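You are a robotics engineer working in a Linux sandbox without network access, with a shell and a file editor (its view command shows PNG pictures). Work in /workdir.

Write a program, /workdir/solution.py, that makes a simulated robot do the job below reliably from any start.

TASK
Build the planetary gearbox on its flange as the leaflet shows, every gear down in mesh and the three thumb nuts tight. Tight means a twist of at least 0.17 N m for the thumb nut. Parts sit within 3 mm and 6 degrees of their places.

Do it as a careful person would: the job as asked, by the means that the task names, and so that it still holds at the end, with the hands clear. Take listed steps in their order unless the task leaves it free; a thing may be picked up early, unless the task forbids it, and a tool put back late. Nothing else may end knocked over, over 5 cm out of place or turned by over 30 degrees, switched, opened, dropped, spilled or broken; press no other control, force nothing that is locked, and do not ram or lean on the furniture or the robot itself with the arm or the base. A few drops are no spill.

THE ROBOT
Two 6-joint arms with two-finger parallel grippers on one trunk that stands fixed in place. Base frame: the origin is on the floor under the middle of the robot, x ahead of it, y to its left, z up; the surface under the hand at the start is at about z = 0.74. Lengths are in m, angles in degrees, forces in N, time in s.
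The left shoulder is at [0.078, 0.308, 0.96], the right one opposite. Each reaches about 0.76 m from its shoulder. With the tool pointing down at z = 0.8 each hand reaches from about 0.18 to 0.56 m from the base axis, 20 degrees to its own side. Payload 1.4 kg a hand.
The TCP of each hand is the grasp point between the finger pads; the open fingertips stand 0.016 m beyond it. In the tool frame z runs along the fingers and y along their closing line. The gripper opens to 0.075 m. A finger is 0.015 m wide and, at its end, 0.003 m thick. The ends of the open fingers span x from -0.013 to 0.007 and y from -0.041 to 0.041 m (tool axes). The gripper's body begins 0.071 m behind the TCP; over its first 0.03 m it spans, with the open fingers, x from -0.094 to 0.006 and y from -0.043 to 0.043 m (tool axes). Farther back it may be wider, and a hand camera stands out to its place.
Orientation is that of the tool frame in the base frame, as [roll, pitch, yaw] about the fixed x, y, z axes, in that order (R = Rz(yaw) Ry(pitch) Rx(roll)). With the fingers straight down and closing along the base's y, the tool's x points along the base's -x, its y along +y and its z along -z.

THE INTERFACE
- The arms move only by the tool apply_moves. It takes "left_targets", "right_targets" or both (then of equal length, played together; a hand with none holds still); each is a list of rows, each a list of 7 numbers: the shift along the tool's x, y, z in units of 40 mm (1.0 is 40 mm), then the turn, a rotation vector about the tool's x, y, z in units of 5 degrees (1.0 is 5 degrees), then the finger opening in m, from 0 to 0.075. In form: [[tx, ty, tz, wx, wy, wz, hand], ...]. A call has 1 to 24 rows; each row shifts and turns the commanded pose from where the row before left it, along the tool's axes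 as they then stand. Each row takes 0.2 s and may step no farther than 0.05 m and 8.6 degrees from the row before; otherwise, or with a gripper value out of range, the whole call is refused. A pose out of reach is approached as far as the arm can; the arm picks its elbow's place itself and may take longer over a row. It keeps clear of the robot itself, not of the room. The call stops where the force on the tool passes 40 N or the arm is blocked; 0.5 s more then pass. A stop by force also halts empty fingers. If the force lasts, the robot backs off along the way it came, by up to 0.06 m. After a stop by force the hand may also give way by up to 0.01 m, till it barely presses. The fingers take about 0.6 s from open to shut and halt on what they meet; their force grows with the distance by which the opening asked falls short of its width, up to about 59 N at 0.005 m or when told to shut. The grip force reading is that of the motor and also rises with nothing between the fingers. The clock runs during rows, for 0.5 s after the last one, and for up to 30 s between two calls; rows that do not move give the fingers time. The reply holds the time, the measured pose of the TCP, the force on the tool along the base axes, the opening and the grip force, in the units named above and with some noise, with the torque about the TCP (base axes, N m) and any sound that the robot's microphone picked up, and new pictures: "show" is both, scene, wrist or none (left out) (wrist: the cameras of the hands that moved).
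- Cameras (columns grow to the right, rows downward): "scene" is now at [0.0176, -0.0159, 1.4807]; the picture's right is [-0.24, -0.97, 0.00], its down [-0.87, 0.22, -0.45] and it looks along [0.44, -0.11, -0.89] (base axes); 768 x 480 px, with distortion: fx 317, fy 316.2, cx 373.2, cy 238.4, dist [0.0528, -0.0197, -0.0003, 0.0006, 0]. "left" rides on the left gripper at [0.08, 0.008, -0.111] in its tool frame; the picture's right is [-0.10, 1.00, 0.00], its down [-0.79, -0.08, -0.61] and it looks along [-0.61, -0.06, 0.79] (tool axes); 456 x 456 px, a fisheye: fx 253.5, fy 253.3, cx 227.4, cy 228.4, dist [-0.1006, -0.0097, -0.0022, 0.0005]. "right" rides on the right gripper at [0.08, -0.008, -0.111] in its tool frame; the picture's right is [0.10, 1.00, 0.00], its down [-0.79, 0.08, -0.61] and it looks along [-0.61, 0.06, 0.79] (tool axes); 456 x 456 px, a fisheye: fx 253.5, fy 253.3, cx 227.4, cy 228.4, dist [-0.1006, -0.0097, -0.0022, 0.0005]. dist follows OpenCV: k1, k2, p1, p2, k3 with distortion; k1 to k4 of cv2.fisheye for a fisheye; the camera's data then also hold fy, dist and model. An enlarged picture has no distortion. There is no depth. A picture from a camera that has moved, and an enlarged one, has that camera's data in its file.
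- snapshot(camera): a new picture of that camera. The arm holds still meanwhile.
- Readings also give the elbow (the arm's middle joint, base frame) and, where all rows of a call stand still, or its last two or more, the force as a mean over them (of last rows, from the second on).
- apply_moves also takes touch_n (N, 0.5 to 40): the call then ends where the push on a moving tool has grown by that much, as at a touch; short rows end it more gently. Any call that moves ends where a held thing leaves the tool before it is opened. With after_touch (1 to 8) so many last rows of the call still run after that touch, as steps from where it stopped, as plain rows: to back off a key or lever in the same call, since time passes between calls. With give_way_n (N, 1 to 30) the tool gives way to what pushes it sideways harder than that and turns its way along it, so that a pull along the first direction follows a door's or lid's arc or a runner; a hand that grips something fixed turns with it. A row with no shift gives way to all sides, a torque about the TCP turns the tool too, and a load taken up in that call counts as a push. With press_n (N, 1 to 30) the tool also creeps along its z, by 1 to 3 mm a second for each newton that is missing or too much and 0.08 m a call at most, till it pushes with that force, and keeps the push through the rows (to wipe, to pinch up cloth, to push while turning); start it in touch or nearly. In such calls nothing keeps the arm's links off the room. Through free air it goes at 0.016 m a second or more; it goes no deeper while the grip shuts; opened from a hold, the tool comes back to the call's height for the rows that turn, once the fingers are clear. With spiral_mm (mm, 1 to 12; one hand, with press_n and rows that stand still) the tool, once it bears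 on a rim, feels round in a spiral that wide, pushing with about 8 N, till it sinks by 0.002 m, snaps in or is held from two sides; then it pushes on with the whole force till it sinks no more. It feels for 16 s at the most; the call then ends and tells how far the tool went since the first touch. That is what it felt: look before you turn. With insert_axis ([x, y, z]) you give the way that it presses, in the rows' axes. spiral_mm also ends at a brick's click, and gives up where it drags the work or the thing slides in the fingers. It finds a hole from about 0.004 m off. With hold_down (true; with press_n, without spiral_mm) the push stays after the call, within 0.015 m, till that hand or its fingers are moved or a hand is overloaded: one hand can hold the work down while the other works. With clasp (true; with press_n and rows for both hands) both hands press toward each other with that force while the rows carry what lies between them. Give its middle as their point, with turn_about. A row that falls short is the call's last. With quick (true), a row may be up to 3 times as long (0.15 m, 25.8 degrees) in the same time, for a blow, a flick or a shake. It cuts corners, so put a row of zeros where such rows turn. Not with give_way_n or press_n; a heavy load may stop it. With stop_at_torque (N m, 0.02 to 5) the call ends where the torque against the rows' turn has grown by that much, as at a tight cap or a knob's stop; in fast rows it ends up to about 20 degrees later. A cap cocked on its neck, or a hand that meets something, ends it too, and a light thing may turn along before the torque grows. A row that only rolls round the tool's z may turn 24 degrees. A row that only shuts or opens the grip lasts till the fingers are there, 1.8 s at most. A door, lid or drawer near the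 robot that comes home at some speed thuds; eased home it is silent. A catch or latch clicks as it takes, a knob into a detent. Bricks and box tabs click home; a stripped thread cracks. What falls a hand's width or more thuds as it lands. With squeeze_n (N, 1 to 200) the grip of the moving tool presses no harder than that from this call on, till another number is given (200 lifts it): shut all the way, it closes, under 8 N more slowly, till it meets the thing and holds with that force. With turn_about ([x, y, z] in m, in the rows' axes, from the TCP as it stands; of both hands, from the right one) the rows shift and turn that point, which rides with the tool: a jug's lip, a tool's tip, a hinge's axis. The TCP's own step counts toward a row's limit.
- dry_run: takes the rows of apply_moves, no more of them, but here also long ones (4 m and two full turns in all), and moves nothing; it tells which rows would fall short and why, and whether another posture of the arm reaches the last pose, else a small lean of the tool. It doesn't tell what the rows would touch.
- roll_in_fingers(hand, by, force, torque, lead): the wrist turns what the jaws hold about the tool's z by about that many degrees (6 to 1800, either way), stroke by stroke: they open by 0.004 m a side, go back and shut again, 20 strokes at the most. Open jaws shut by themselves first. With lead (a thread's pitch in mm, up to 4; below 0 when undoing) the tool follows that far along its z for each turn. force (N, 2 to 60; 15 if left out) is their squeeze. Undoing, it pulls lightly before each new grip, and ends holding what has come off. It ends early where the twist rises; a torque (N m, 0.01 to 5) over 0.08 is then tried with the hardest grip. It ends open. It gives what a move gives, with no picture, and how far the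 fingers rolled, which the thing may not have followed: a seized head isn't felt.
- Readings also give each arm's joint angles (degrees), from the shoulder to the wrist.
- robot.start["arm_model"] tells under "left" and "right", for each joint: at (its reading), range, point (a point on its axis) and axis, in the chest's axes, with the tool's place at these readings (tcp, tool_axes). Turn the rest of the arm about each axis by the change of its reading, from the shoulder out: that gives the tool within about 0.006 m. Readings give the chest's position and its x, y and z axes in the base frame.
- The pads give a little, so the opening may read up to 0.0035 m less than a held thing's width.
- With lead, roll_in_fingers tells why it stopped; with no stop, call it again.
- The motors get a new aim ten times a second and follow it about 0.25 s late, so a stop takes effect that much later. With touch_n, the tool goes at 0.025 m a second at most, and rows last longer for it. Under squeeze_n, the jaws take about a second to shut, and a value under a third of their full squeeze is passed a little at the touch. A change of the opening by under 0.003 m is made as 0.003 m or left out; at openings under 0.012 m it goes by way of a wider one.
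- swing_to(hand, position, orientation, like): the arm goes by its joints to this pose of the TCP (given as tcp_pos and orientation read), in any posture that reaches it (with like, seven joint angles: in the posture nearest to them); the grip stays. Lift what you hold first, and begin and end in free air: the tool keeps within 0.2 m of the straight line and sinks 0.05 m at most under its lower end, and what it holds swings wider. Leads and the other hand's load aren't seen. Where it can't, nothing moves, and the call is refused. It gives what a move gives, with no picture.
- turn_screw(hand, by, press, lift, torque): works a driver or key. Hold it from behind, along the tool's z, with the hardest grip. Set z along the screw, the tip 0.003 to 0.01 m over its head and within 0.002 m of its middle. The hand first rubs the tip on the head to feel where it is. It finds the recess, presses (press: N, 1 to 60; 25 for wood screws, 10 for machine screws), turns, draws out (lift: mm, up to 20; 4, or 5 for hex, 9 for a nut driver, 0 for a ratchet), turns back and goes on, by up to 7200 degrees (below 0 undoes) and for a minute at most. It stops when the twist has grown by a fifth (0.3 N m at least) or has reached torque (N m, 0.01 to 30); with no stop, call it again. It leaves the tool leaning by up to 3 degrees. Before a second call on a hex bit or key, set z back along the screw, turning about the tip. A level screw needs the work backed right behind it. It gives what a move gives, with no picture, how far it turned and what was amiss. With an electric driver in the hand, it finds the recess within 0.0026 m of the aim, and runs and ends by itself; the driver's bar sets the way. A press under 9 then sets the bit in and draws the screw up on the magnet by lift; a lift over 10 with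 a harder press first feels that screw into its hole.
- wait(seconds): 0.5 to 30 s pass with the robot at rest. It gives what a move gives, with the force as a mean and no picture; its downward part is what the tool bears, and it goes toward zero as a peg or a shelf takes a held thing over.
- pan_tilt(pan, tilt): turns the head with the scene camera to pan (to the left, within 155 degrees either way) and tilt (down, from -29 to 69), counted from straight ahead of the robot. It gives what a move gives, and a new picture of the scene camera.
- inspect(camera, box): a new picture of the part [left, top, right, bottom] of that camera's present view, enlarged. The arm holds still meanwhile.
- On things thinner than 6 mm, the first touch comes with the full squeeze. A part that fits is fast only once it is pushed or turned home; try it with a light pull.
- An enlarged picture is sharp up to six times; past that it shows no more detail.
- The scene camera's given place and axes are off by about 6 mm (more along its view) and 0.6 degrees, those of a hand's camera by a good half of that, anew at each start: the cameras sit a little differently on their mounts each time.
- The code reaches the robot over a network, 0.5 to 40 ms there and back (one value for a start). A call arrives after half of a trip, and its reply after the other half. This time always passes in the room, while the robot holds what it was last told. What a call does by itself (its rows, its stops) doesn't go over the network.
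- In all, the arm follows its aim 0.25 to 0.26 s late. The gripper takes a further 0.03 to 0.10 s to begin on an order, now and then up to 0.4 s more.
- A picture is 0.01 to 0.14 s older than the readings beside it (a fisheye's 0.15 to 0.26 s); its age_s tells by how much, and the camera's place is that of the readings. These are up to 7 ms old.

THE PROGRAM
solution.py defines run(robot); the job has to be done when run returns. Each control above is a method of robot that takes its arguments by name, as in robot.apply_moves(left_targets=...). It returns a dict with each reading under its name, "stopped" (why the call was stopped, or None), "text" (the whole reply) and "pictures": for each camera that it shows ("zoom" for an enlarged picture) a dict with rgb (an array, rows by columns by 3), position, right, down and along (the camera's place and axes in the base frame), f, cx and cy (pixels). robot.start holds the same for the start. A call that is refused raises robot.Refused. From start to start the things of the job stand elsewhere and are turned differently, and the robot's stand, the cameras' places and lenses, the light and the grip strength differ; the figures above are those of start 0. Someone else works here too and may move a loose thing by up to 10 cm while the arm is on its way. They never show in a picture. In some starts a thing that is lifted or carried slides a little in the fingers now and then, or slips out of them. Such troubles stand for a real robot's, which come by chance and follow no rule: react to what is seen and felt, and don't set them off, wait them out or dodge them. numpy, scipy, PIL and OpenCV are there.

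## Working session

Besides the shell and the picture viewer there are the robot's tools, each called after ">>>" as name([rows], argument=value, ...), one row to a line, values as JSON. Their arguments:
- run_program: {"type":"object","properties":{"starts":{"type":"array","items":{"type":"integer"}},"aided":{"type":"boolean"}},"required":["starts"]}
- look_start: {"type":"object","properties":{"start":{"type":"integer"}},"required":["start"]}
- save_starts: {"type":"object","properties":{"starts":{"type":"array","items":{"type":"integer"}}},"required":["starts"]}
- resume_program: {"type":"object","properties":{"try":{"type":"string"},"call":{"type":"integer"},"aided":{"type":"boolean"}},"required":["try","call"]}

Start 0 reads:
t: 0.0
left_tcp_pos: [0.29, 0.4156, 0.9608]
left_orientation: [179.6, -1.0, -179.6]
left_wrist_force: [0.1, 0.9, 0.3]
left_moment: [0.01, 0.0, 0.05]
left_width: 0.0749
left_finger_force: 0.2
left_joint angles: [-22.5, 6.4, 0.0, 102.4, 72.0, 90.8, -22.1]
left_elbow: [0.1051, 0.319, 1.2219]
right_tcp_pos: [0.3237, -0.2726, 0.9611]
right_orientation: [179.3, 0.2, -179.8]
right_wrist_force: [-1.3, -0.7, 0.1]
right_moment: [0.02, -0.05, -0.01]
right_width: 0.0749
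right_finger_force: 0.0
right_joint angles: [4.7, 8.0, 0.0, 100.3, 71.5, 89.3, 4.5]
right_elbow: [0.1159, -0.2951, 1.2212]
chest position: [0.0, -0.0001, 0.96]
chest axes: [[1.0, 0.0, 0.0], [0.0, 1.0, 0.0], [0.0, 0.0, 1.0]]
head pan, tilt: [-14.1, 63.2]
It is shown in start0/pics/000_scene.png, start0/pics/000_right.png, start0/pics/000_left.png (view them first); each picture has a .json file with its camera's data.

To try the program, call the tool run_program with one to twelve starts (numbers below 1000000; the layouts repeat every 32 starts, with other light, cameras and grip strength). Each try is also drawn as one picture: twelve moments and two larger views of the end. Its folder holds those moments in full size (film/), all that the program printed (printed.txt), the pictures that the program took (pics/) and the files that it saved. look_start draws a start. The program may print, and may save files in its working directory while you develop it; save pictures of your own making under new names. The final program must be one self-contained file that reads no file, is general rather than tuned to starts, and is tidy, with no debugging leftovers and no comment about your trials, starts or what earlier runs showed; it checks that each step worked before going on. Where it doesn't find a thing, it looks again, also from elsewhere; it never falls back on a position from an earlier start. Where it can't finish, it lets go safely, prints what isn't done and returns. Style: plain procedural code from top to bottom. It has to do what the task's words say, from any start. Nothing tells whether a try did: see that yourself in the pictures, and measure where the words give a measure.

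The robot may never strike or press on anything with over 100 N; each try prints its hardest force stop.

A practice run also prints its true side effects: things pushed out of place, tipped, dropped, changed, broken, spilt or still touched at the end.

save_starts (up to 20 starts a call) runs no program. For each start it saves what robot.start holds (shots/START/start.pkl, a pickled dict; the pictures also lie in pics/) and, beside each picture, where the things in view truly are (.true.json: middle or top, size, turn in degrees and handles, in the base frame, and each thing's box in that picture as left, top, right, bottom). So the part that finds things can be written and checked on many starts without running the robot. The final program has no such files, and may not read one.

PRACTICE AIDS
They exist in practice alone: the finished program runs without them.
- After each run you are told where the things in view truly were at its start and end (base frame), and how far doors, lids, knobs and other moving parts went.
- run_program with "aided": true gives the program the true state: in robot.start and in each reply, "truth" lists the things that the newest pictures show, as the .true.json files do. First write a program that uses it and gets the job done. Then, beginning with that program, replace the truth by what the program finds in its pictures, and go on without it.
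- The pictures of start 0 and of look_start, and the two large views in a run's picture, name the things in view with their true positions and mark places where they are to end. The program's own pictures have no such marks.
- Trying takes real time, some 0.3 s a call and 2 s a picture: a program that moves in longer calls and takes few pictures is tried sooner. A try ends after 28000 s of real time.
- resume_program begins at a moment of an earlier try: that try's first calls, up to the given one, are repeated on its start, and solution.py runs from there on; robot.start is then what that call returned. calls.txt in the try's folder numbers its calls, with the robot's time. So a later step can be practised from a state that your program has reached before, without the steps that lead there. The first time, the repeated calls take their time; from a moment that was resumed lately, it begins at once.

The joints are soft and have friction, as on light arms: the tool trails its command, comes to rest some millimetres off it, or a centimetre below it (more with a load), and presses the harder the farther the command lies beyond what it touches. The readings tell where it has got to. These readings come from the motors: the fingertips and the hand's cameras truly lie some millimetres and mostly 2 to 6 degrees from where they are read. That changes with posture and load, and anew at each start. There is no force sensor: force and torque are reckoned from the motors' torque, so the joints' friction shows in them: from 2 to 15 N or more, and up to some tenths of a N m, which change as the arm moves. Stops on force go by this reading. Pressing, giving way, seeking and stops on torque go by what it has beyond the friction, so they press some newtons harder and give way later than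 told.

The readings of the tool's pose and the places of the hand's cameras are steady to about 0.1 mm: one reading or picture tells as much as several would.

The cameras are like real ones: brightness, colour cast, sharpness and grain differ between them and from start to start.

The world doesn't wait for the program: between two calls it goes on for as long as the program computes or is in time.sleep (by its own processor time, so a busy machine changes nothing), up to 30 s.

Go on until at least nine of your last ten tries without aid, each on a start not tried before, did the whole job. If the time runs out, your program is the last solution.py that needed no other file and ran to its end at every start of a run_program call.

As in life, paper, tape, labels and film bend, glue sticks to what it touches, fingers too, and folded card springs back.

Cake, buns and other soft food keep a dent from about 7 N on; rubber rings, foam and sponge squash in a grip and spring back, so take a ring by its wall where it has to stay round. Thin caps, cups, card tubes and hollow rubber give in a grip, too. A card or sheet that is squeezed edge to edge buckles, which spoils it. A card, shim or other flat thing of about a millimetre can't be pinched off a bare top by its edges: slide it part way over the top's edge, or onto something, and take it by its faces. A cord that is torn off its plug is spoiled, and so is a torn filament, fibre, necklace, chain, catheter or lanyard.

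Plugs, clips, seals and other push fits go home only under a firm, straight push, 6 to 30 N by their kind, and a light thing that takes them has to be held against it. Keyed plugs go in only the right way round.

```bash
cd /workdir; ls -laR . | head -50; nproc; free -g; python3 -c "import cv2, scipy, numpy; print(cv2.__version__, scipy.__version__, numpy.__version__)"; python3 --version; pip list 2>/dev/null
```

```text
.:
total 16
drwxr-xr-x  4 agent agent 4096 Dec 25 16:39 .
drwxr-xr-x 22 root  root  4096 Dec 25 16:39 ..
drwxr-xr-x  2 agent agent 4096 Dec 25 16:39 pics
drwxr-xr-x  3 agent agent 4096 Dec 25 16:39 start0

./pics:
total 8
drwxr-xr-x 2 agent agent 4096 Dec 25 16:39 .
drwxr-xr-x 4 agent agent 4096 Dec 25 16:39 ..

./start0:
total 12
drwxr-xr-x 3 agent agent 4096 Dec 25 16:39 .
drwxr-xr-x 4 agent agent 4096 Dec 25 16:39 ..
drwxr-xr-x 2 agent agent 4096 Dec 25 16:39 pics

./start0/pics:
total 1172
drwxr-xr-x 2 agent agent   4096 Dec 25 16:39 .
drwxr-xr-x 3 agent agent   4096 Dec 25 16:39 ..
-rw-r--r-- 1 agent agent    273 Jan  1  1970 000_left.json
-rw-r--r-- 1 agent agent 351619 Jan  1  1970 000_left.png
-rw-r--r-- 1 agent agent    275 Jan  1  1970 000_right.json
-rw-r--r-- 1 agent agent 281705 Jan  1  1970 000_right.png
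-rw-r--r-- 1 agent agent    279 Jan  1  1970 000_scene.json
-rw-r--r-- 1 agent agent 544669 Jan  1  1970 000_scene.png
2
               total        used        free      shared  buff/cache   available
Mem:               3           0           3           0           0           3
Swap:              0           0           0
4.12.0 1.16.1 2.3.5
Python 3.13.15
```

View /workdir/start0/pics/000_scene.png

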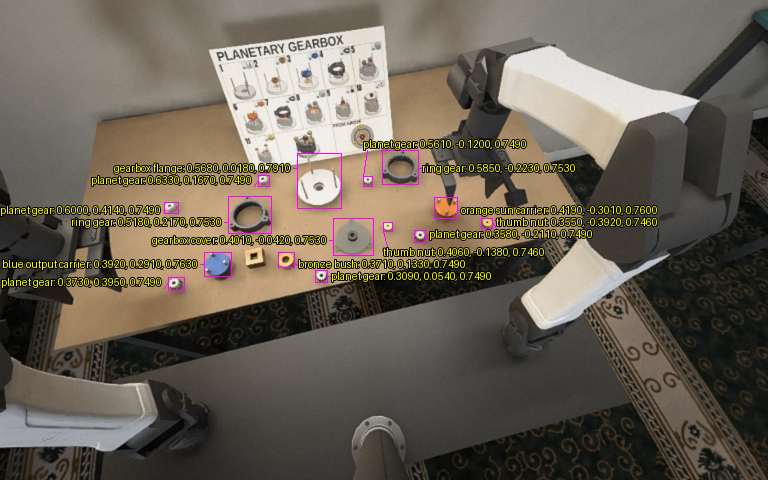

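View /workdir/start0/pics/000_right.png

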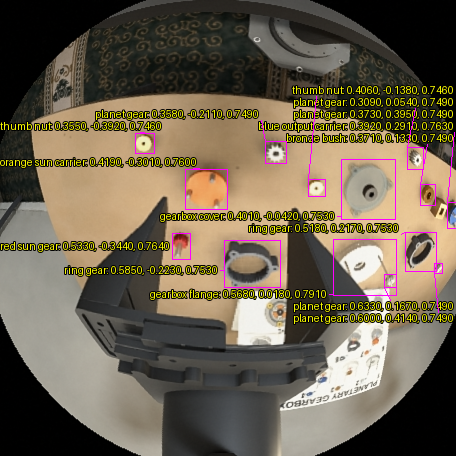

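View /workdir/start0/pics/000_left.png

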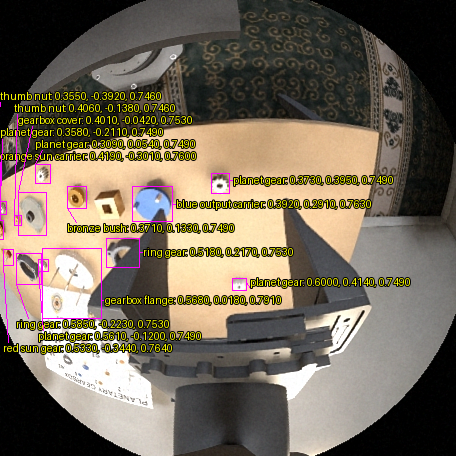

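```bash
cd /workdir; cat start0/pics/*.json; cat > solution.py <<'EOF'
import numpy as np, cv2
def run(robot):
    s = robot.start
    for k,v in s.items():
        if k!='pictures': print(k, v)
    for k,v in s['pictures'].items():
        print(k, {a:b for a,b in v.items() if a!='rgb'})
    print([m for m in dir(robot) if not m.startswith('_')])
    boxes=[[200,20,400,180],[210,45,300,120],[280,35,390,110],[220,90,310,165],[300,80,400,160],[290,150,350,210],[195,235,305,290],[325,210,400,265],[425,190,500,240],[220,190,280,240]]
    for b in boxes:
        r=robot.inspect(camera='scene',box=b)
        z=r['pictures']['zoom']
        print({a:b for a,b in z.items() if a!='rgb'}, z['rgb'].shape, r['text'])
EOF
```

```text
{"position": [0.2103, 0.422, 1.0731], "right": [0.0909, 0.9958, 0.0068], "down": [0.7971, -0.0769, 0.599], "along": [0.597, -0.049, -0.8008], "f": 253.5, "cx": 227.4, "cy": 228.4, "fy": 253.3, "dist": [-0.1006, -0.0097, -0.0022, 0.0005], "model": "fisheye", "age_s": 0.222}{"position": [0.243, -0.2831, 1.0719], "right": [-0.1005, 0.9948, 0.0119], "down": [0.784, 0.0718, 0.6166], "along": [0.6125, 0.0714, -0.7872], "f": 253.5, "cx": 227.4, "cy": 228.4, "fy": 253.3, "dist": [-0.1006, -0.0097, -0.0022, 0.0005], "model": "fisheye", "age_s": 0.164}{"position": [0.0176, -0.0159, 1.4807], "right": [-0.2429, -0.9701, 0.0], "down": [-0.8657, 0.2168, -0.4511], "along": [0.4376, -0.1096, -0.8925], "f": 317.0, "cx": 373.2, "cy": 238.4, "fy": 316.2, "dist": [0.0528, -0.0197, -0.0003, 0.0006, 0], "model": "radial", "age_s": 0.034}
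```

>>> run_program(starts=[0], aided=true)

```text
start 0: the program ran to its end; ended at 0 s after 10 calls; force stops 0; side effects: none; picture: runs/001_start0/film.png
truly, at the start (base frame, m): gearbox flange middle [0.568, 0.018, 0.791], turned 42.0 degrees; bronze bush middle [0.371, 0.133, 0.749], turned 156.0 degrees; blue output carrier middle [0.392, 0.291, 0.763], turned 165.0 degrees; orange sun carrier middle [0.419, -0.301, 0.76], turned -49.0 degrees; ring gear middle [0.518, 0.217, 0.753], turned 28.0 degrees; planet gear middle [0.633, 0.167, 0.749], turned -30.0 degrees; planet gear middle [0.373, 0.395, 0.749], turned -77.0 degrees; planet gear middle [0.6, 0.414, 0.749], turned -66.0 degrees; ring gear middle [0.585, -0.223, 0.753], turned -112.0 degrees; planet gear middle [0.561, -0.12, 0.749], turned -46.0 degrees; planet gear middle [0.309, 0.054, 0.749], turned -70.0 degrees; planet gear middle [0.358, -0.211, 0.749], turned 151.0 degrees; red sun gear middle [0.533, -0.344, 0.764], turned 177.0 degrees; gearbox cover middle [0.401, -0.042, 0.753], turned -98.0 degrees; thumb nut middle [0.406, -0.138, 0.746], turned -30.0 degrees; thumb nut middle [0.355, -0.392, 0.746], turned -120.0 degrees
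truly, at the end (base frame, m): gearbox flange middle [0.568, 0.018, 0.791], turned 42.0 degrees; bronze bush middle [0.371, 0.133, 0.749], turned 156.0 degrees; blue output carrier middle [0.392, 0.291, 0.763], turned 165.0 degrees; orange sun carrier middle [0.419, -0.301, 0.76], turned -49.0 degrees; ring gear middle [0.518, 0.217, 0.753], turned 28.0 degrees; planet gear middle [0.633, 0.167, 0.749], turned -30.0 degrees; planet gear middle [0.373, 0.395, 0.749], turned -77.0 degrees; planet gear middle [0.6, 0.414, 0.749], turned -66.0 degrees; ring gear middle [0.585, -0.223, 0.753], turned -112.0 degrees; planet gear middle [0.561, -0.12, 0.749], turned -46.0 degrees; planet gear middle [0.309, 0.054, 0.749], turned -70.0 degrees; planet gear middle [0.358, -0.211, 0.749], turned 151.0 degrees; red sun gear middle [0.533, -0.344, 0.764], turned 177.0 degrees; gearbox cover middle [0.401, -0.042, 0.753], turned -98.0 degrees; thumb nut middle [0.406, -0.138, 0.746], turned -30.0 degrees; thumb nut middle [0.355, -0.392, 0.746], turned -120.0 degrees
2064.6, 'cx': 1140.7, 'cy': 1239.6, 'age_s': 0.027} (480, 768, 3) 6.51 times; it has an f, cx and cy of its own
{'position': array([ 0.0176, -0.0159,  1.4807]), 'right': array([-0.2429, -0.9701,  0.    ]), 'down': array([-0.8657,  0.2168, -0.4511]), 'along': array([ 0.4376, -0.1096, -0.8925]), 'f': 2085.0, 'cx': 632.3, 'cy': 1316.6, 'age_s': 0.014} (480, 768, 3) 6.58 times; it has an f, cx and cy of its own
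{'position': array([ 0.0176, -0.0159,  1.4807]), 'right': array([-0.2429, -0.9701,  0.    ]), 'down': array([-0.8657,  0.2168, -0.4511]), 'along': array([ 0.4376, -0.1096, -0.8925]), 'f': 2049.0, 'cx': 1074.9, 'cy': 949.6, 'age_s': 0.024} (480, 768, 3) 6.46 times; it has an f, cx and cy of its own
{'position': array([ 0.0176, -0.0159,  1.4807]), 'right': array([-0.2429, -0.9701,  0.    ]), 'down': array([-0.8657,  0.2168, -0.4511]), 'along': array([ 0.4376, -0.1096, -0.8925]), 'f': 1934.2, 'cx': 524.7, 'cy': 956.9, 'age_s': 0.034} (480, 768, 3) 6.10 times; it has an f, cx and cy of its own
{'position': array([ 0.0176, -0.0159,  1.4807]), 'right': array([-0.2429, -0.9701,  0.    ]), 'down': array([-0.8657,  0.2168, -0.4511]), 'along': array([ 0.4376, -0.1096, -0.8925]), 'f': 2542.7, 'cx': 809.3, 'cy': 707.3, 'age_s': 0.021} (480, 768, 3) 8.02 times; it has an f, cx and cy of its own
{'position': array([ 0.0176, -0.0159,  1.4807]), 'right': array([-0.2429, -0.9701,  0.    ]), 'down': array([-0.8657,  0.2168, -0.4511]), 'along': array([ 0.4376, -0.1096, -0.8925]), 'f': 2257.8, 'cx': 1252.3, 'cy': 68.1, 'age_s': 0.031} (480, 768, 3) 7.12 times; it has an f, cx and cy of its own
{'position': array([ 0.0176, -0.0159,  1.4807]), 'right': array([-0.2429, -0.9701,  0.    ]), 'down': array([-0.8657,  0.2168, -0.4511]), 'along': array([ 0.4376, -0.1096, -0.8925]), 'f': 2760.8, 'cx': 477.0, 'cy': 247.6, 'age_s': 0.017} (480, 768, 3) 8.71 times; it has an f, cx and cy of its own
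{'position': array([ 0.0176, -0.0159,  1.4807]), 'right': array([-0.2429, -0.9701,  0.    ]), 'down': array([-0.8657,  0.2168, -0.4511]), 'along': array([ 0.4376, -0.1096, -0.8925]), 'f': 3043.9, 'cx': -467.6, 'cy': 464.5, 'age_s': 0.027} (480, 768, 3) 9.60 times; it has an f, cx and cy of its own
{'position': array([ 0.0176, -0.0159,  1.4807]), 'right': array([-0.2429, -0.9701,  0.    ]), 'down': array([-0.8657,  0.2168, -0.4511]), 'along': array([ 0.4376, -0.1096, -0.8925]), 'f': 3053.8, 'cx': 1561.1, 'cy': 464.5, 'age_s': 0.014} (480, 768, 3) 9.63 times; it has an f, cx and cy of its own
```

>>> save_starts(starts=[0,1,2,3,4,5,6,7,8,9,10,11])

```text
shots/0: start.pkl, pics/000_scene.true.json, pics/000_right.true.json, pics/000_left.true.json
shots/1: start.pkl, pics/000_scene.true.json, pics/000_right.true.json, pics/000_left.true.json
shots/2: start.pkl, pics/000_scene.true.json, pics/000_right.true.json, pics/000_left.true.json
shots/3: start.pkl, pics/000_scene.true.json, pics/000_right.true.json, pics/000_left.true.json
shots/4: start.pkl, pics/000_scene.true.json, pics/000_right.true.json, pics/000_left.true.json
shots/5: start.pkl, pics/000_scene.true.json, pics/000_right.true.json, pics/000_left.true.json
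shots/6: start.pkl, pics/000_scene.true.json, pics/000_right.true.json, pics/000_left.true.json
shots/7: start.pkl, pics/000_scene.true.json, pics/000_right.true.json, pics/000_left.true.json
shots/8: start.pkl, pics/000_scene.true.json, pics/000_right.true.json, pics/000_left.true.json
shots/9: start.pkl, pics/000_scene.true.json, pics/000_right.true.json, pics/000_left.true.json
shots/10: start.pkl, pics/000_scene.true.json, pics/000_right.true.json, pics/000_left.true.json
shots/11: start.pkl, pics/000_scene.true.json, pics/000_right.true.json, pics/000_left.true.json
```

```bash
cd /workdir; ls -R runs/001_start0; cat runs/001_start0/printed.txt | head -40 | cut -c1-3000; cat runs/001_start0/calls.txt; cat shots/0/pics/000_scene.true.json
```

```text
runs/001_start0:
calls.txt
film
film.png
pics
printed.txt
solution.py

runs/001_start0/film:
00_0s.png
01_0s.png
02_0s.png
03_0s.png
04_0s.png
05_0s.png
06_0s.png
07_0s.png
08_0s.png
09_0s.png
10_0s.png
11_0s.png

runs/001_start0/pics:
000_left.json
000_left.png
000_right.json
000_right.png
000_scene.json
000_scene.png
001_zoom.json
001_zoom.png
002_zoom.json
002_zoom.png
003_zoom.json
003_zoom.png
004_zoom.json
004_zoom.png
005_zoom.json
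005_zoom.png
006_zoom.json
006_zoom.png
007_zoom.json
007_zoom.png
008_zoom.json
008_zoom.png
009_zoom.json
009_zoom.png
010_zoom.json
010_zoom.png
stopped None
text t: 0.0
left_tcp_pos: [0.29, 0.4156, 0.9608]
left_orientation: [179.6, -1.0, -179.6]
left_wrist_force: [0.1, 0.9, 0.3]
left_moment: [0.01, 0.0, 0.05]
left_width: 0.0749
left_finger_force: 0.2
left_joint angles: [-22.5, 6.4, 0.0, 102.4, 72.0, 90.8, -22.1]
left_elbow: [0.1051, 0.319, 1.2219]
right_tcp_pos: [0.3237, -0.2726, 0.9611]
right_orientation: [179.3, 0.2, -179.8]
right_wrist_force: [-1.3, -0.7, 0.1]
right_moment: [0.02, -0.05, -0.01]
right_width: 0.0749
right_finger_force: 0.0
right_joint angles: [4.7, 8.0, 0.0, 100.3, 71.5, 89.3, 4.5]
right_elbow: [0.1159, -0.2951, 1.2212]
chest position: [0.0, -0.0001, 0.96]
chest axes: [[1.0, 0.0, 0.0], [0.0, 1.0, 0.0], [0.0, 0.0, 1.0]]
head pan, tilt: [-14.1, 63.2]
t 0.0
left_tcp_pos [0.29, 0.4156, 0.9608]
left_orientation [179.6, -1.0, -179.6]
left_wrist_force [0.1, 0.9, 0.3]
left_moment [0.01, 0.0, 0.05]
left_width 0.0749
left_finger_force 0.2
left_joint angles [-22.5, 6.4, 0.0, 102.4, 72.0, 90.8, -22.1]
left_elbow [0.1051, 0.319, 1.2219]
right_tcp_pos [0.3237, -0.2726, 0.9611]
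right_orientation [179.3, 0.2, -179.8]
right_wrist_force [-1.3, -0.7, 0.1]
right_moment [0.02, -0.05, -0.01]
right_width 0.0749
right_finger_force 0.0
right_joint angles [4.7, 8.0, 0.0, 100.3, 71.5, 89.3, 4.5]
right_elbow [0.1159, -0.2951, 1.2212]
chest position [0.0, -0.0001, 0.96]
chest axes [[1.0, 0.0, 0.0], [0.0, 1.0, 0.0], [0.0, 0.0, 1.0]]
1 0.0 s inspect
2 0.1 s inspect
3 0.1 s inspect
4 0.1 s inspect
5 0.1 s inspect
6 0.1 s inspect
7 0.1 s inspect
8 0.1 s inspect
9 0.2 s inspect
10 0.2 s inspect
{"time_s": 0.0, "things": [{"name": "gearbox flange", "centre": [0.568, 0.018, 0.791], "size": [0.12, 0.12, 0.103], "yaw": 42.0, "tilt": 0, "foot_top_z": [0.74, 0.843], "box": [297, 153, 341, 208]}, {"name": "bronze bush", "centre": [0.371, 0.133, 0.749], "size": [0.038, 0.038, 0.018], "yaw": 156.0, "tilt": 0, "foot_top_z": [0.74, 0.757], "box": [278, 252, 294, 267]}, {"name": "blue output carrier", "centre": [0.392, 0.291, 0.763], "size": [0.058, 0.058, 0.046], "yaw": 165.0, "tilt": 0, "foot_top_z": [0.74, 0.786], "box": [204, 252, 231, 276]}, {"name": "orange sun carrier", "centre": [0.419, -0.301, 0.76], "size": [0.058, 0.058, 0.04], "yaw": -49.0, "tilt": 0, "foot_top_z": [0.74, 0.78], "box": [434, 197, 457, 218]}, {"name": "ring gear", "centre": [0.518, 0.217, 0.753], "size": [0.101, 0.101, 0.026], "yaw": 28.0, "tilt": 0, "foot_top_z": [0.74, 0.766], "box": [228, 196, 271, 233]}, {"name": "planet gear", "centre": [0.633, 0.167, 0.749], "size": [0.027, 0.027, 0.018], "yaw": -30.0, "tilt": 0, "foot_top_z": [0.74, 0.758], "box": [258, 175, 269, 186]}, {"name": "planet gear", "centre": [0.373, 0.395, 0.749], "size": [0.027, 0.027, 0.018], "yaw": -77.0, "tilt": 0, "foot_top_z": [0.74, 0.758], "box": [168, 277, 184, 290]}, {"name": "planet gear", "centre": [0.6, 0.414, 0.749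], "size": [0.027, 0.027, 0.018], "yaw": -66.0, "tilt": 0, "foot_top_z": [0.74, 0.758], "box": [164, 202, 178, 213]}, {"name": "ring gear", "centre": [0.585, -0.223, 0.753], "size": [0.101, 0.101, 0.026], "yaw": -112.0, "tilt": 0, "foot_top_z": [0.74, 0.766], "box": [382, 150, 418, 184]}, {"name": "planet gear", "centre": [0.561, -0.12, 0.749], "size": [0.027, 0.027, 0.018], "yaw": -46.0, "tilt": 0, "foot_top_z": [0.74, 0.758], "box": [363, 176, 372, 186]}, {"name": "planet gear", "centre": [0.309, 0.054, 0.749], "size": [0.027, 0.027, 0.018], "yaw": -70.0, "tilt": 0, "foot_top_z": [0.74, 0.758], "box": [315, 270, 327, 282]}, {"name": "planet gear", "centre": [0.358, -0.211, 0.749], "size": [0.027, 0.027, 0.018], "yaw": 151.0, "tilt": 0, "foot_top_z": [0.74, 0.758], "box": [414, 230, 425, 242]}, {"name": "red sun gear", "centre": [0.533, -0.344, 0.764], "size": [0.026, 0.026, 0.048], "yaw": 177.0, "tilt": 0, "foot_top_z": [0.74, 0.788]}, {"name": "gearbox cover", "centre": [0.401, -0.042, 0.753], "size": [0.101, 0.101, 0.027], "yaw": -98.0, "tilt": 0, "foot_top_z": [0.74, 0.767], "box": [333, 218, 373, 255]}, {"name": "thumb nut", "centre": [0.406, -0.138, 0.746], "size": [0.024, 0.024, 0.013], "yaw": -30.0, "tilt": 0, "foot_top_z": [0.74, 0.753], "box": [383, 222, 392, 231]}, {"name": "thumb nut", "centre": [0.355, -0.392, 0.746], "size": [0.024, 0.024, 0.013], "yaw": -120.0, "tilt": 0, "foot_top_z": [0.74, 0.753], "box": [481, 218, 492, 228]}]}
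```

View /workdir/runs/001_start0/pics/001_zoom.png

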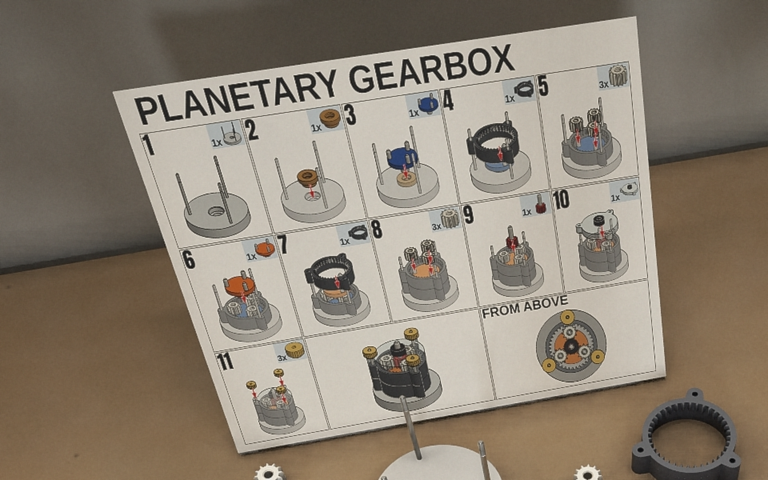

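View /workdir/runs/001_start0/pics/002_zoom.png

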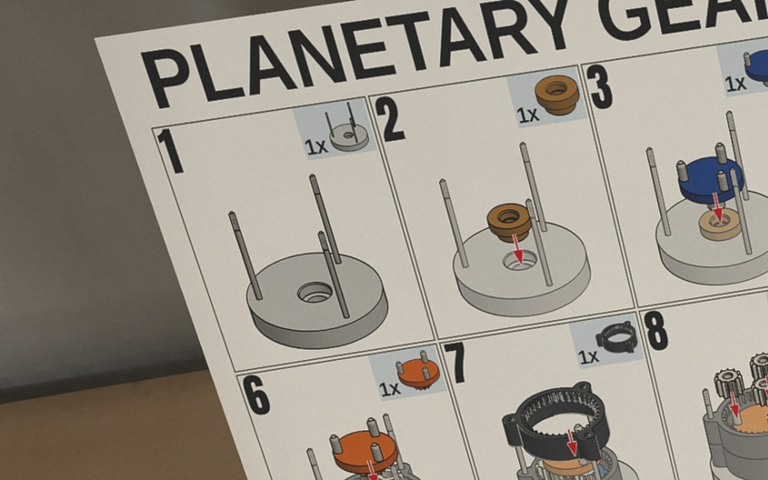

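View /workdir/runs/001_start0/pics/003_zoom.png

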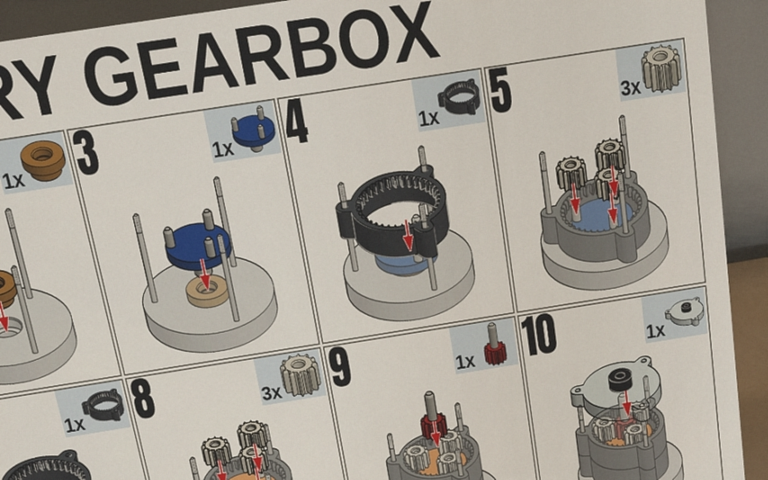

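View /workdir/runs/001_start0/pics/004_zoom.png

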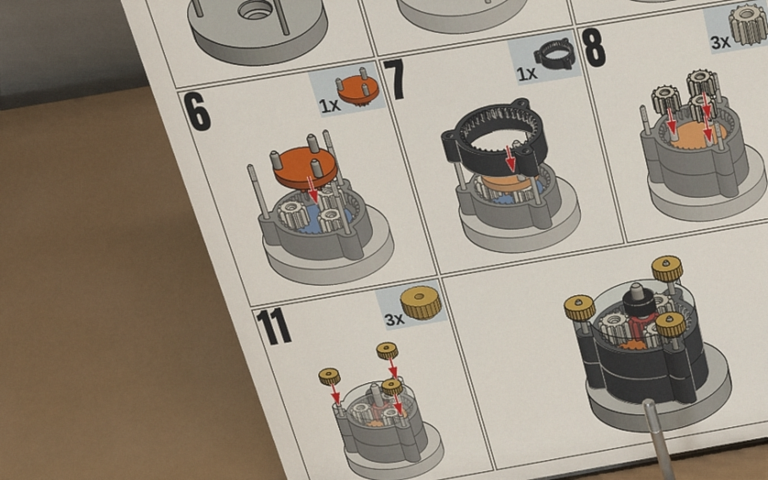

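View /workdir/runs/001_start0/pics/005_zoom.png

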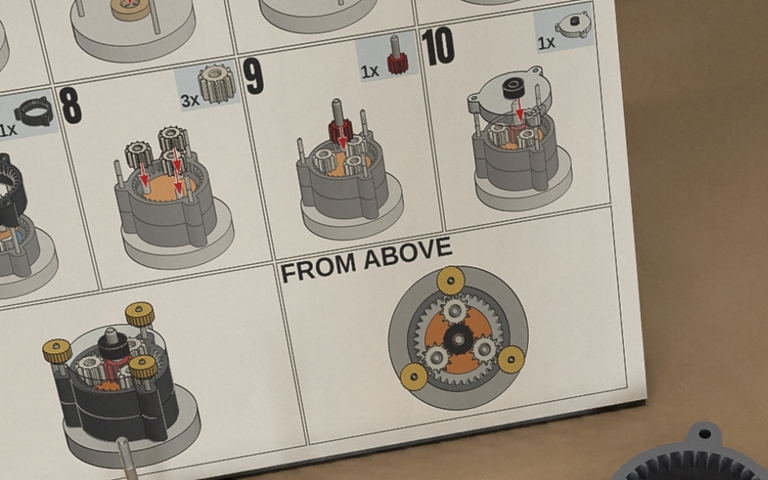

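```bash
cd /workdir; sed -n 40,60p runs/001_start0/printed.txt | cut -c1-3000
```

```text
chest axes [[1.0, 0.0, 0.0], [0.0, 1.0, 0.0], [0.0, 0.0, 1.0]]
head pan, tilt [-14.1, 63.2]
truth [{'name': 'gearbox flange', 'centre': [0.568, 0.018, 0.791], 'size': [0.12, 0.12, 0.103], 'yaw': 42.0, 'tilt': 0, 'foot_top_z': [0.74, 0.843]}, {'name': 'bronze bush', 'centre': [0.371, 0.133, 0.749], 'size': [0.038, 0.038, 0.018], 'yaw': 156.0, 'tilt': 0, 'foot_top_z': [0.74, 0.757]}, {'name': 'blue output carrier', 'centre': [0.392, 0.291, 0.763], 'size': [0.058, 0.058, 0.046], 'yaw': 165.0, 'tilt': 0, 'foot_top_z': [0.74, 0.786]}, {'name': 'orange sun carrier', 'centre': [0.419, -0.301, 0.76], 'size': [0.058, 0.058, 0.04], 'yaw': -49.0, 'tilt': 0, 'foot_top_z': [0.74, 0.78]}, {'name': 'ring gear', 'centre': [0.518, 0.217, 0.753], 'size': [0.101, 0.101, 0.026], 'yaw': 28.0, 'tilt': 0, 'foot_top_z': [0.74, 0.766]}, {'name': 'planet gear', 'centre': [0.633, 0.167, 0.749], 'size': [0.027, 0.027, 0.018], 'yaw': -30.0, 'tilt': 0, 'foot_top_z': [0.74, 0.758]}, {'name': 'planet gear', 'centre': [0.373, 0.395, 0.749], 'size': [0.027, 0.027, 0.018], 'yaw': -77.0, 'tilt': 0, 'foot_top_z': [0.74, 0.758]}, {'name': 'planet gear', 'centre': [0.6, 0.414, 0.749], 'size': [0.027, 0.027, 0.018], 'yaw': -66.0, 'tilt': 0, 'foot_top_z': [0.74, 0.758]}, {'name': 'ring gear', 'centre': [0.585, -0.223, 0.753], 'size': [0.101, 0.101, 0.026], 'yaw': -112.0, 'tilt': 0, 'foot_top_z': [0.74, 0.766]}, {'name': 'planet gear', 'centre': [0.561, -0.12, 0.749], 'size': [0.027, 0.027, 0.018], 'yaw': -46.0, 'tilt': 0, 'foot_top_z': [0.74, 0.758]}, {'name': 'planet gear', 'centre': [0.309, 0.054, 0.749], 'size': [0.027, 0.027, 0.018], 'yaw': -70.0, 'tilt': 0, 'foot_top_z': [0.74, 0.758]}, {'name': 'planet gear', 'centre':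 [0.358, -0.211, 0.749], 'size': [0.027, 0.027, 0.018], 'yaw': 151.0, 'tilt': 0, 'foot_top_z': [0.74, 0.758]}, {'name': 'red sun gear', 'centre': [0.533, -0.344, 0.764], 'size': [0.026, 0.026, 0.048], 'yaw': 177.0, 'tilt': 0, 'foot_top_z': [0.74, 0.788]}, {'name': 'gearbox cover', 'centre': [0.401, -0.042, 0.753], 'size': [0.101, 0.101, 0.027], 'yaw': -98.0, 'tilt': 0, 'foot_top_z': [0.74, 0.767]}, {'name': 'thumb nut', 'centre': [0.406, -0.138, 0.746], 'size': [0.024, 0.024, 0.013], 'yaw': -30.0, 'tilt': 0, 'foot_top_z': [0.74, 0.753]}, {'name': 'thumb nut', 'centre': [0.355, -0.392, 0.746], 'size': [0.024, 0.024, 0.013], 'yaw': -120.0, 'tilt': 0, 'foot_top_z': [0.74, 0.753]}]
arm_model {'left': {'at': [-22.51, 6.35, 0.0, 102.42, 71.97, 90.77, -22.13], 'range': [[-148.0, 173.0], [-88.0, 118.0], [0.0, 0.0], [2.0, 175.0], [-88.0, 88.0], [2.0, 178.0], [-118.0, 118.0]], 'point': [[0.06, 0.3, -0.0409], [0.0785, 0.3076, 0.0], [0.0785, 0.3076, 0.0], [0.1055, 0.3188, 0.2624], [0.3376, 0.415, 0.2403], [0.3732, 0.4298, 0.1658], [0.3361, 0.4149, 0.131]], 'axis': [[0.0, 0.0, -1.0], [-0.3829, 0.9238, 0.0], [0.0, 0.0, 0.0], [-0.3829, 0.9238, 0.0], [-0.3829, 0.9238, 0.0], [0.9237, 0.3828, -0.013], [0.0171, -0.0074, 0.9998]], 'slides': [False, False, False, False, False, False, False], 'tcp': [0.2899, 0.4156, 0.0008], 'tool_axes': [[-0.9998, -0.0066, 0.0171], [-0.0065, 1.0, 0.0075], [-0.0171, 0.0074, -0.9998]]}, 'right': {'at': [4.72, 7.96, 0.0, 100.3, 71.48, 89.34, 4.54], 'range': [[-148.0, 173.0], [-88.0, 118.0], [0.0, 0.0], [2.0, 175.0], [-88.0, 88.0], [2.0, 178.0], [-118.0, 118.0]], 'point': [[0.06, -0.3, -0.0409], [0.0799, -0.2983, 0.0], [0.0799, -0.2983, 0.0], [0.1164, -0.2953, 0.2615], [0.367, -0.2746, 0.2417], [0.4067, -0.2714, 0.1679], [0.3674, -0.2742, 0.1324]], 'axis': [[0.0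, 0.0, 1.0], [-0.0824, 0.9966, 0.0], [0.0, 0.0, 0.0], [-0.0824, 0.9966, 0.0], [-0.0824, 0.9966, 0.0], [-0.9966, -0.0824, -0.0046], [0.0036, 0.0118, -0.9999]], 'slides': [False, False, False, False, False, False, False], 'tcp': [0.3239, -0.2728, 0.0012], 'tool_axes': [[-1.0, -0.0032, -0.0037], [-0.0033, 0.9999, 0.0118], [0.0036, 0.0118, -0.9999]]}}
scene {'position': array([ 0.0176, -0.0159,  1.4807]), 'right': array([-0.2429, -0.9701,  0.    ]), 'down': array([-0.8657,  0.2168, -0.4511]), 'along': array([ 0.4376, -0.1096, -0.8925]), 'f': 317.0, 'cx': 373.2, 'cy': 238.4, 'fy': 316.2, 'dist': array([ 0.0528, -0.0197, -0.0003,  0.0006,  0.    ]), 'model': 'radial', 'age_s': 0.034}
right {'position': array([ 0.243 , -0.2831,  1.0719]), 'right': array([-0.1005,  0.9948,  0.0119]), 'down': array([0.784 , 0.0718, 0.6166]), 'along': array([ 0.6125,  0.0714, -0.7872]), 'f': 253.5, 'cx': 227.4, 'cy': 228.4, 'fy': 253.3, 'dist': array([-0.1006, -0.0097, -0.0022,  0.0005]), 'model': 'fisheye', 'age_s': 0.164}
left {'position': array([0.2103, 0.422 , 1.0731]), 'right': array([0.0909, 0.9958, 0.0068]), 'down': array([ 0.7971, -0.0769,  0.599 ]), 'along': array([ 0.597 , -0.049 , -0.8008]), 'f': 253.5, 'cx': 227.4, 'cy': 228.4, 'fy': 253.3, 'dist': array([-0.1006, -0.0097, -0.0022,  0.0005]), 'model': 'fisheye', 'age_s': 0.222}
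['Refused', 'start']
{'position': array([ 0.0176, -0.0159,  1.4807]), 'right': array([-0.2429, -0.9701,  0.    ]), 'down': array([-0.8657,  0.2168, -0.4511]), 'along': array([ 0.4376, -0.1096, -0.8925]), 'f': 970.6, 'cx': 604.4, 'cy': 656.5, 'age_s': 0.04} (480, 768, 3) 3.06 times; it has an f, cx and cy of its own
{'position': array([ 0.0176, -0.0159,  1.4807]), 'right': array([-0.2429, -0.9701,  0.    ]), 'down': array([-0.8657,  0.2168, -0.4511]), 'along': array([ 0.4376, -0.1096, -0.8925]), 'f': 2064.6, 'cx': 1140.7, 'cy': 1239.6, 'age_s': 0.027} (480, 768, 3) 6.51 times; it has an f, cx and cy of its own
{'position': array([ 0.0176, -0.0159,  1.4807]), 'right': array([-0.2429, -0.9701,  0.    ]), 'down': array([-0.8657,  0.2168, -0.4511]), 'along': array([ 0.4376, -0.1096, -0.8925]), 'f': 2085.0, 'cx': 632.3, 'cy': 1316.6, 'age_s': 0.014} (480, 768, 3) 6.58 times; it has an f, cx and cy of its own
{'position': array([ 0.0176, -0.0159,  1.4807]), 'right': array([-0.2429, -0.9701,  0.    ]), 'down': array([-0.8657,  0.2168, -0.4511]), 'along': array([ 0.4376, -0.1096, -0.8925]), 'f': 2049.0, 'cx': 1074.9, 'cy': 949.6, 'age_s': 0.024} (480, 768, 3) 6.46 times; it has an f, cx and cy of its own
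{'position': array([ 0.0176, -0.0159,  1.4807]), 'right': array([-0.2429, -0.9701,  0.    ]), 'down': array([-0.8657,  0.2168, -0.4511]), 'along': array([ 0.4376, -0.1096, -0.8925]), 'f': 1934.2, 'cx': 524.7, 'cy': 956.9, 'age_s': 0.034} (480, 768, 3) 6.10 times; it has an f, cx and cy of its own
{'position': array([ 0.0176, -0.0159,  1.4807]), 'right': array([-0.2429, -0.9701,  0.    ]), 'down': array([-0.8657,  0.2168, -0.4511]), 'along': array([ 0.4376, -0.1096, -0.8925]), 'f': 2542.7, 'cx': 809.3, 'cy': 707.3, 'age_s': 0.021} (480, 768, 3) 8.02 times; it has an f, cx and cy of its own
{'position': array([ 0.0176, -0.0159,  1.4807]), 'right': array([-0.2429, -0.9701,  0.    ]), 'down': array([-0.8657,  0.2168, -0.4511]), 'along': array([ 0.4376, -0.1096, -0.8925]), 'f': 2257.8, 'cx': 1252.3, 'cy': 68.1, 'age_s': 0.031} (480, 768, 3) 7.12 times; it has an f, cx and cy of its own
{'position': array([ 0.0176, -0.0159,  1.4807]), 'right': array([-0.2429, -0.9701,  0.    ]), 'down': array([-0.8657,  0.2168, -0.4511]), 'along': array([ 0.4376, -0.1096, -0.8925]), 'f': 2760.8, 'cx': 477.0, 'cy': 247.6, 'age_s': 0.017} (480, 768, 3) 8.71 times; it has an f, cx and cy of its own
{'position': array([ 0.0176, -0.0159,  1.4807]), 'right': array([-0.2429, -0.9701,  0.    ]), 'down': array([-0.8657,  0.2168, -0.4511]), 'along': array([ 0.4376, -0.1096, -0.8925]), 'f': 3043.9, 'cx': -467.6, 'cy': 464.5, 'age_s': 0.027} (480, 768, 3) 9.60 times; it has an f, cx and cy of its own
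{'position': array([ 0.0176, -0.0159,  1.4807]), 'right': array([-0.2429, -0.9701,  0.    ]), 'down': array([-0.8657,  0.2168, -0.4511]), 'along': array([ 0.4376, -0.1096, -0.8925]), 'f': 3053.8, 'cx': 1561.1, 'cy': 464.5, 'age_s': 0.014} (480, 768, 3) 9.63 times; it has an f, cx and cy of its own
```

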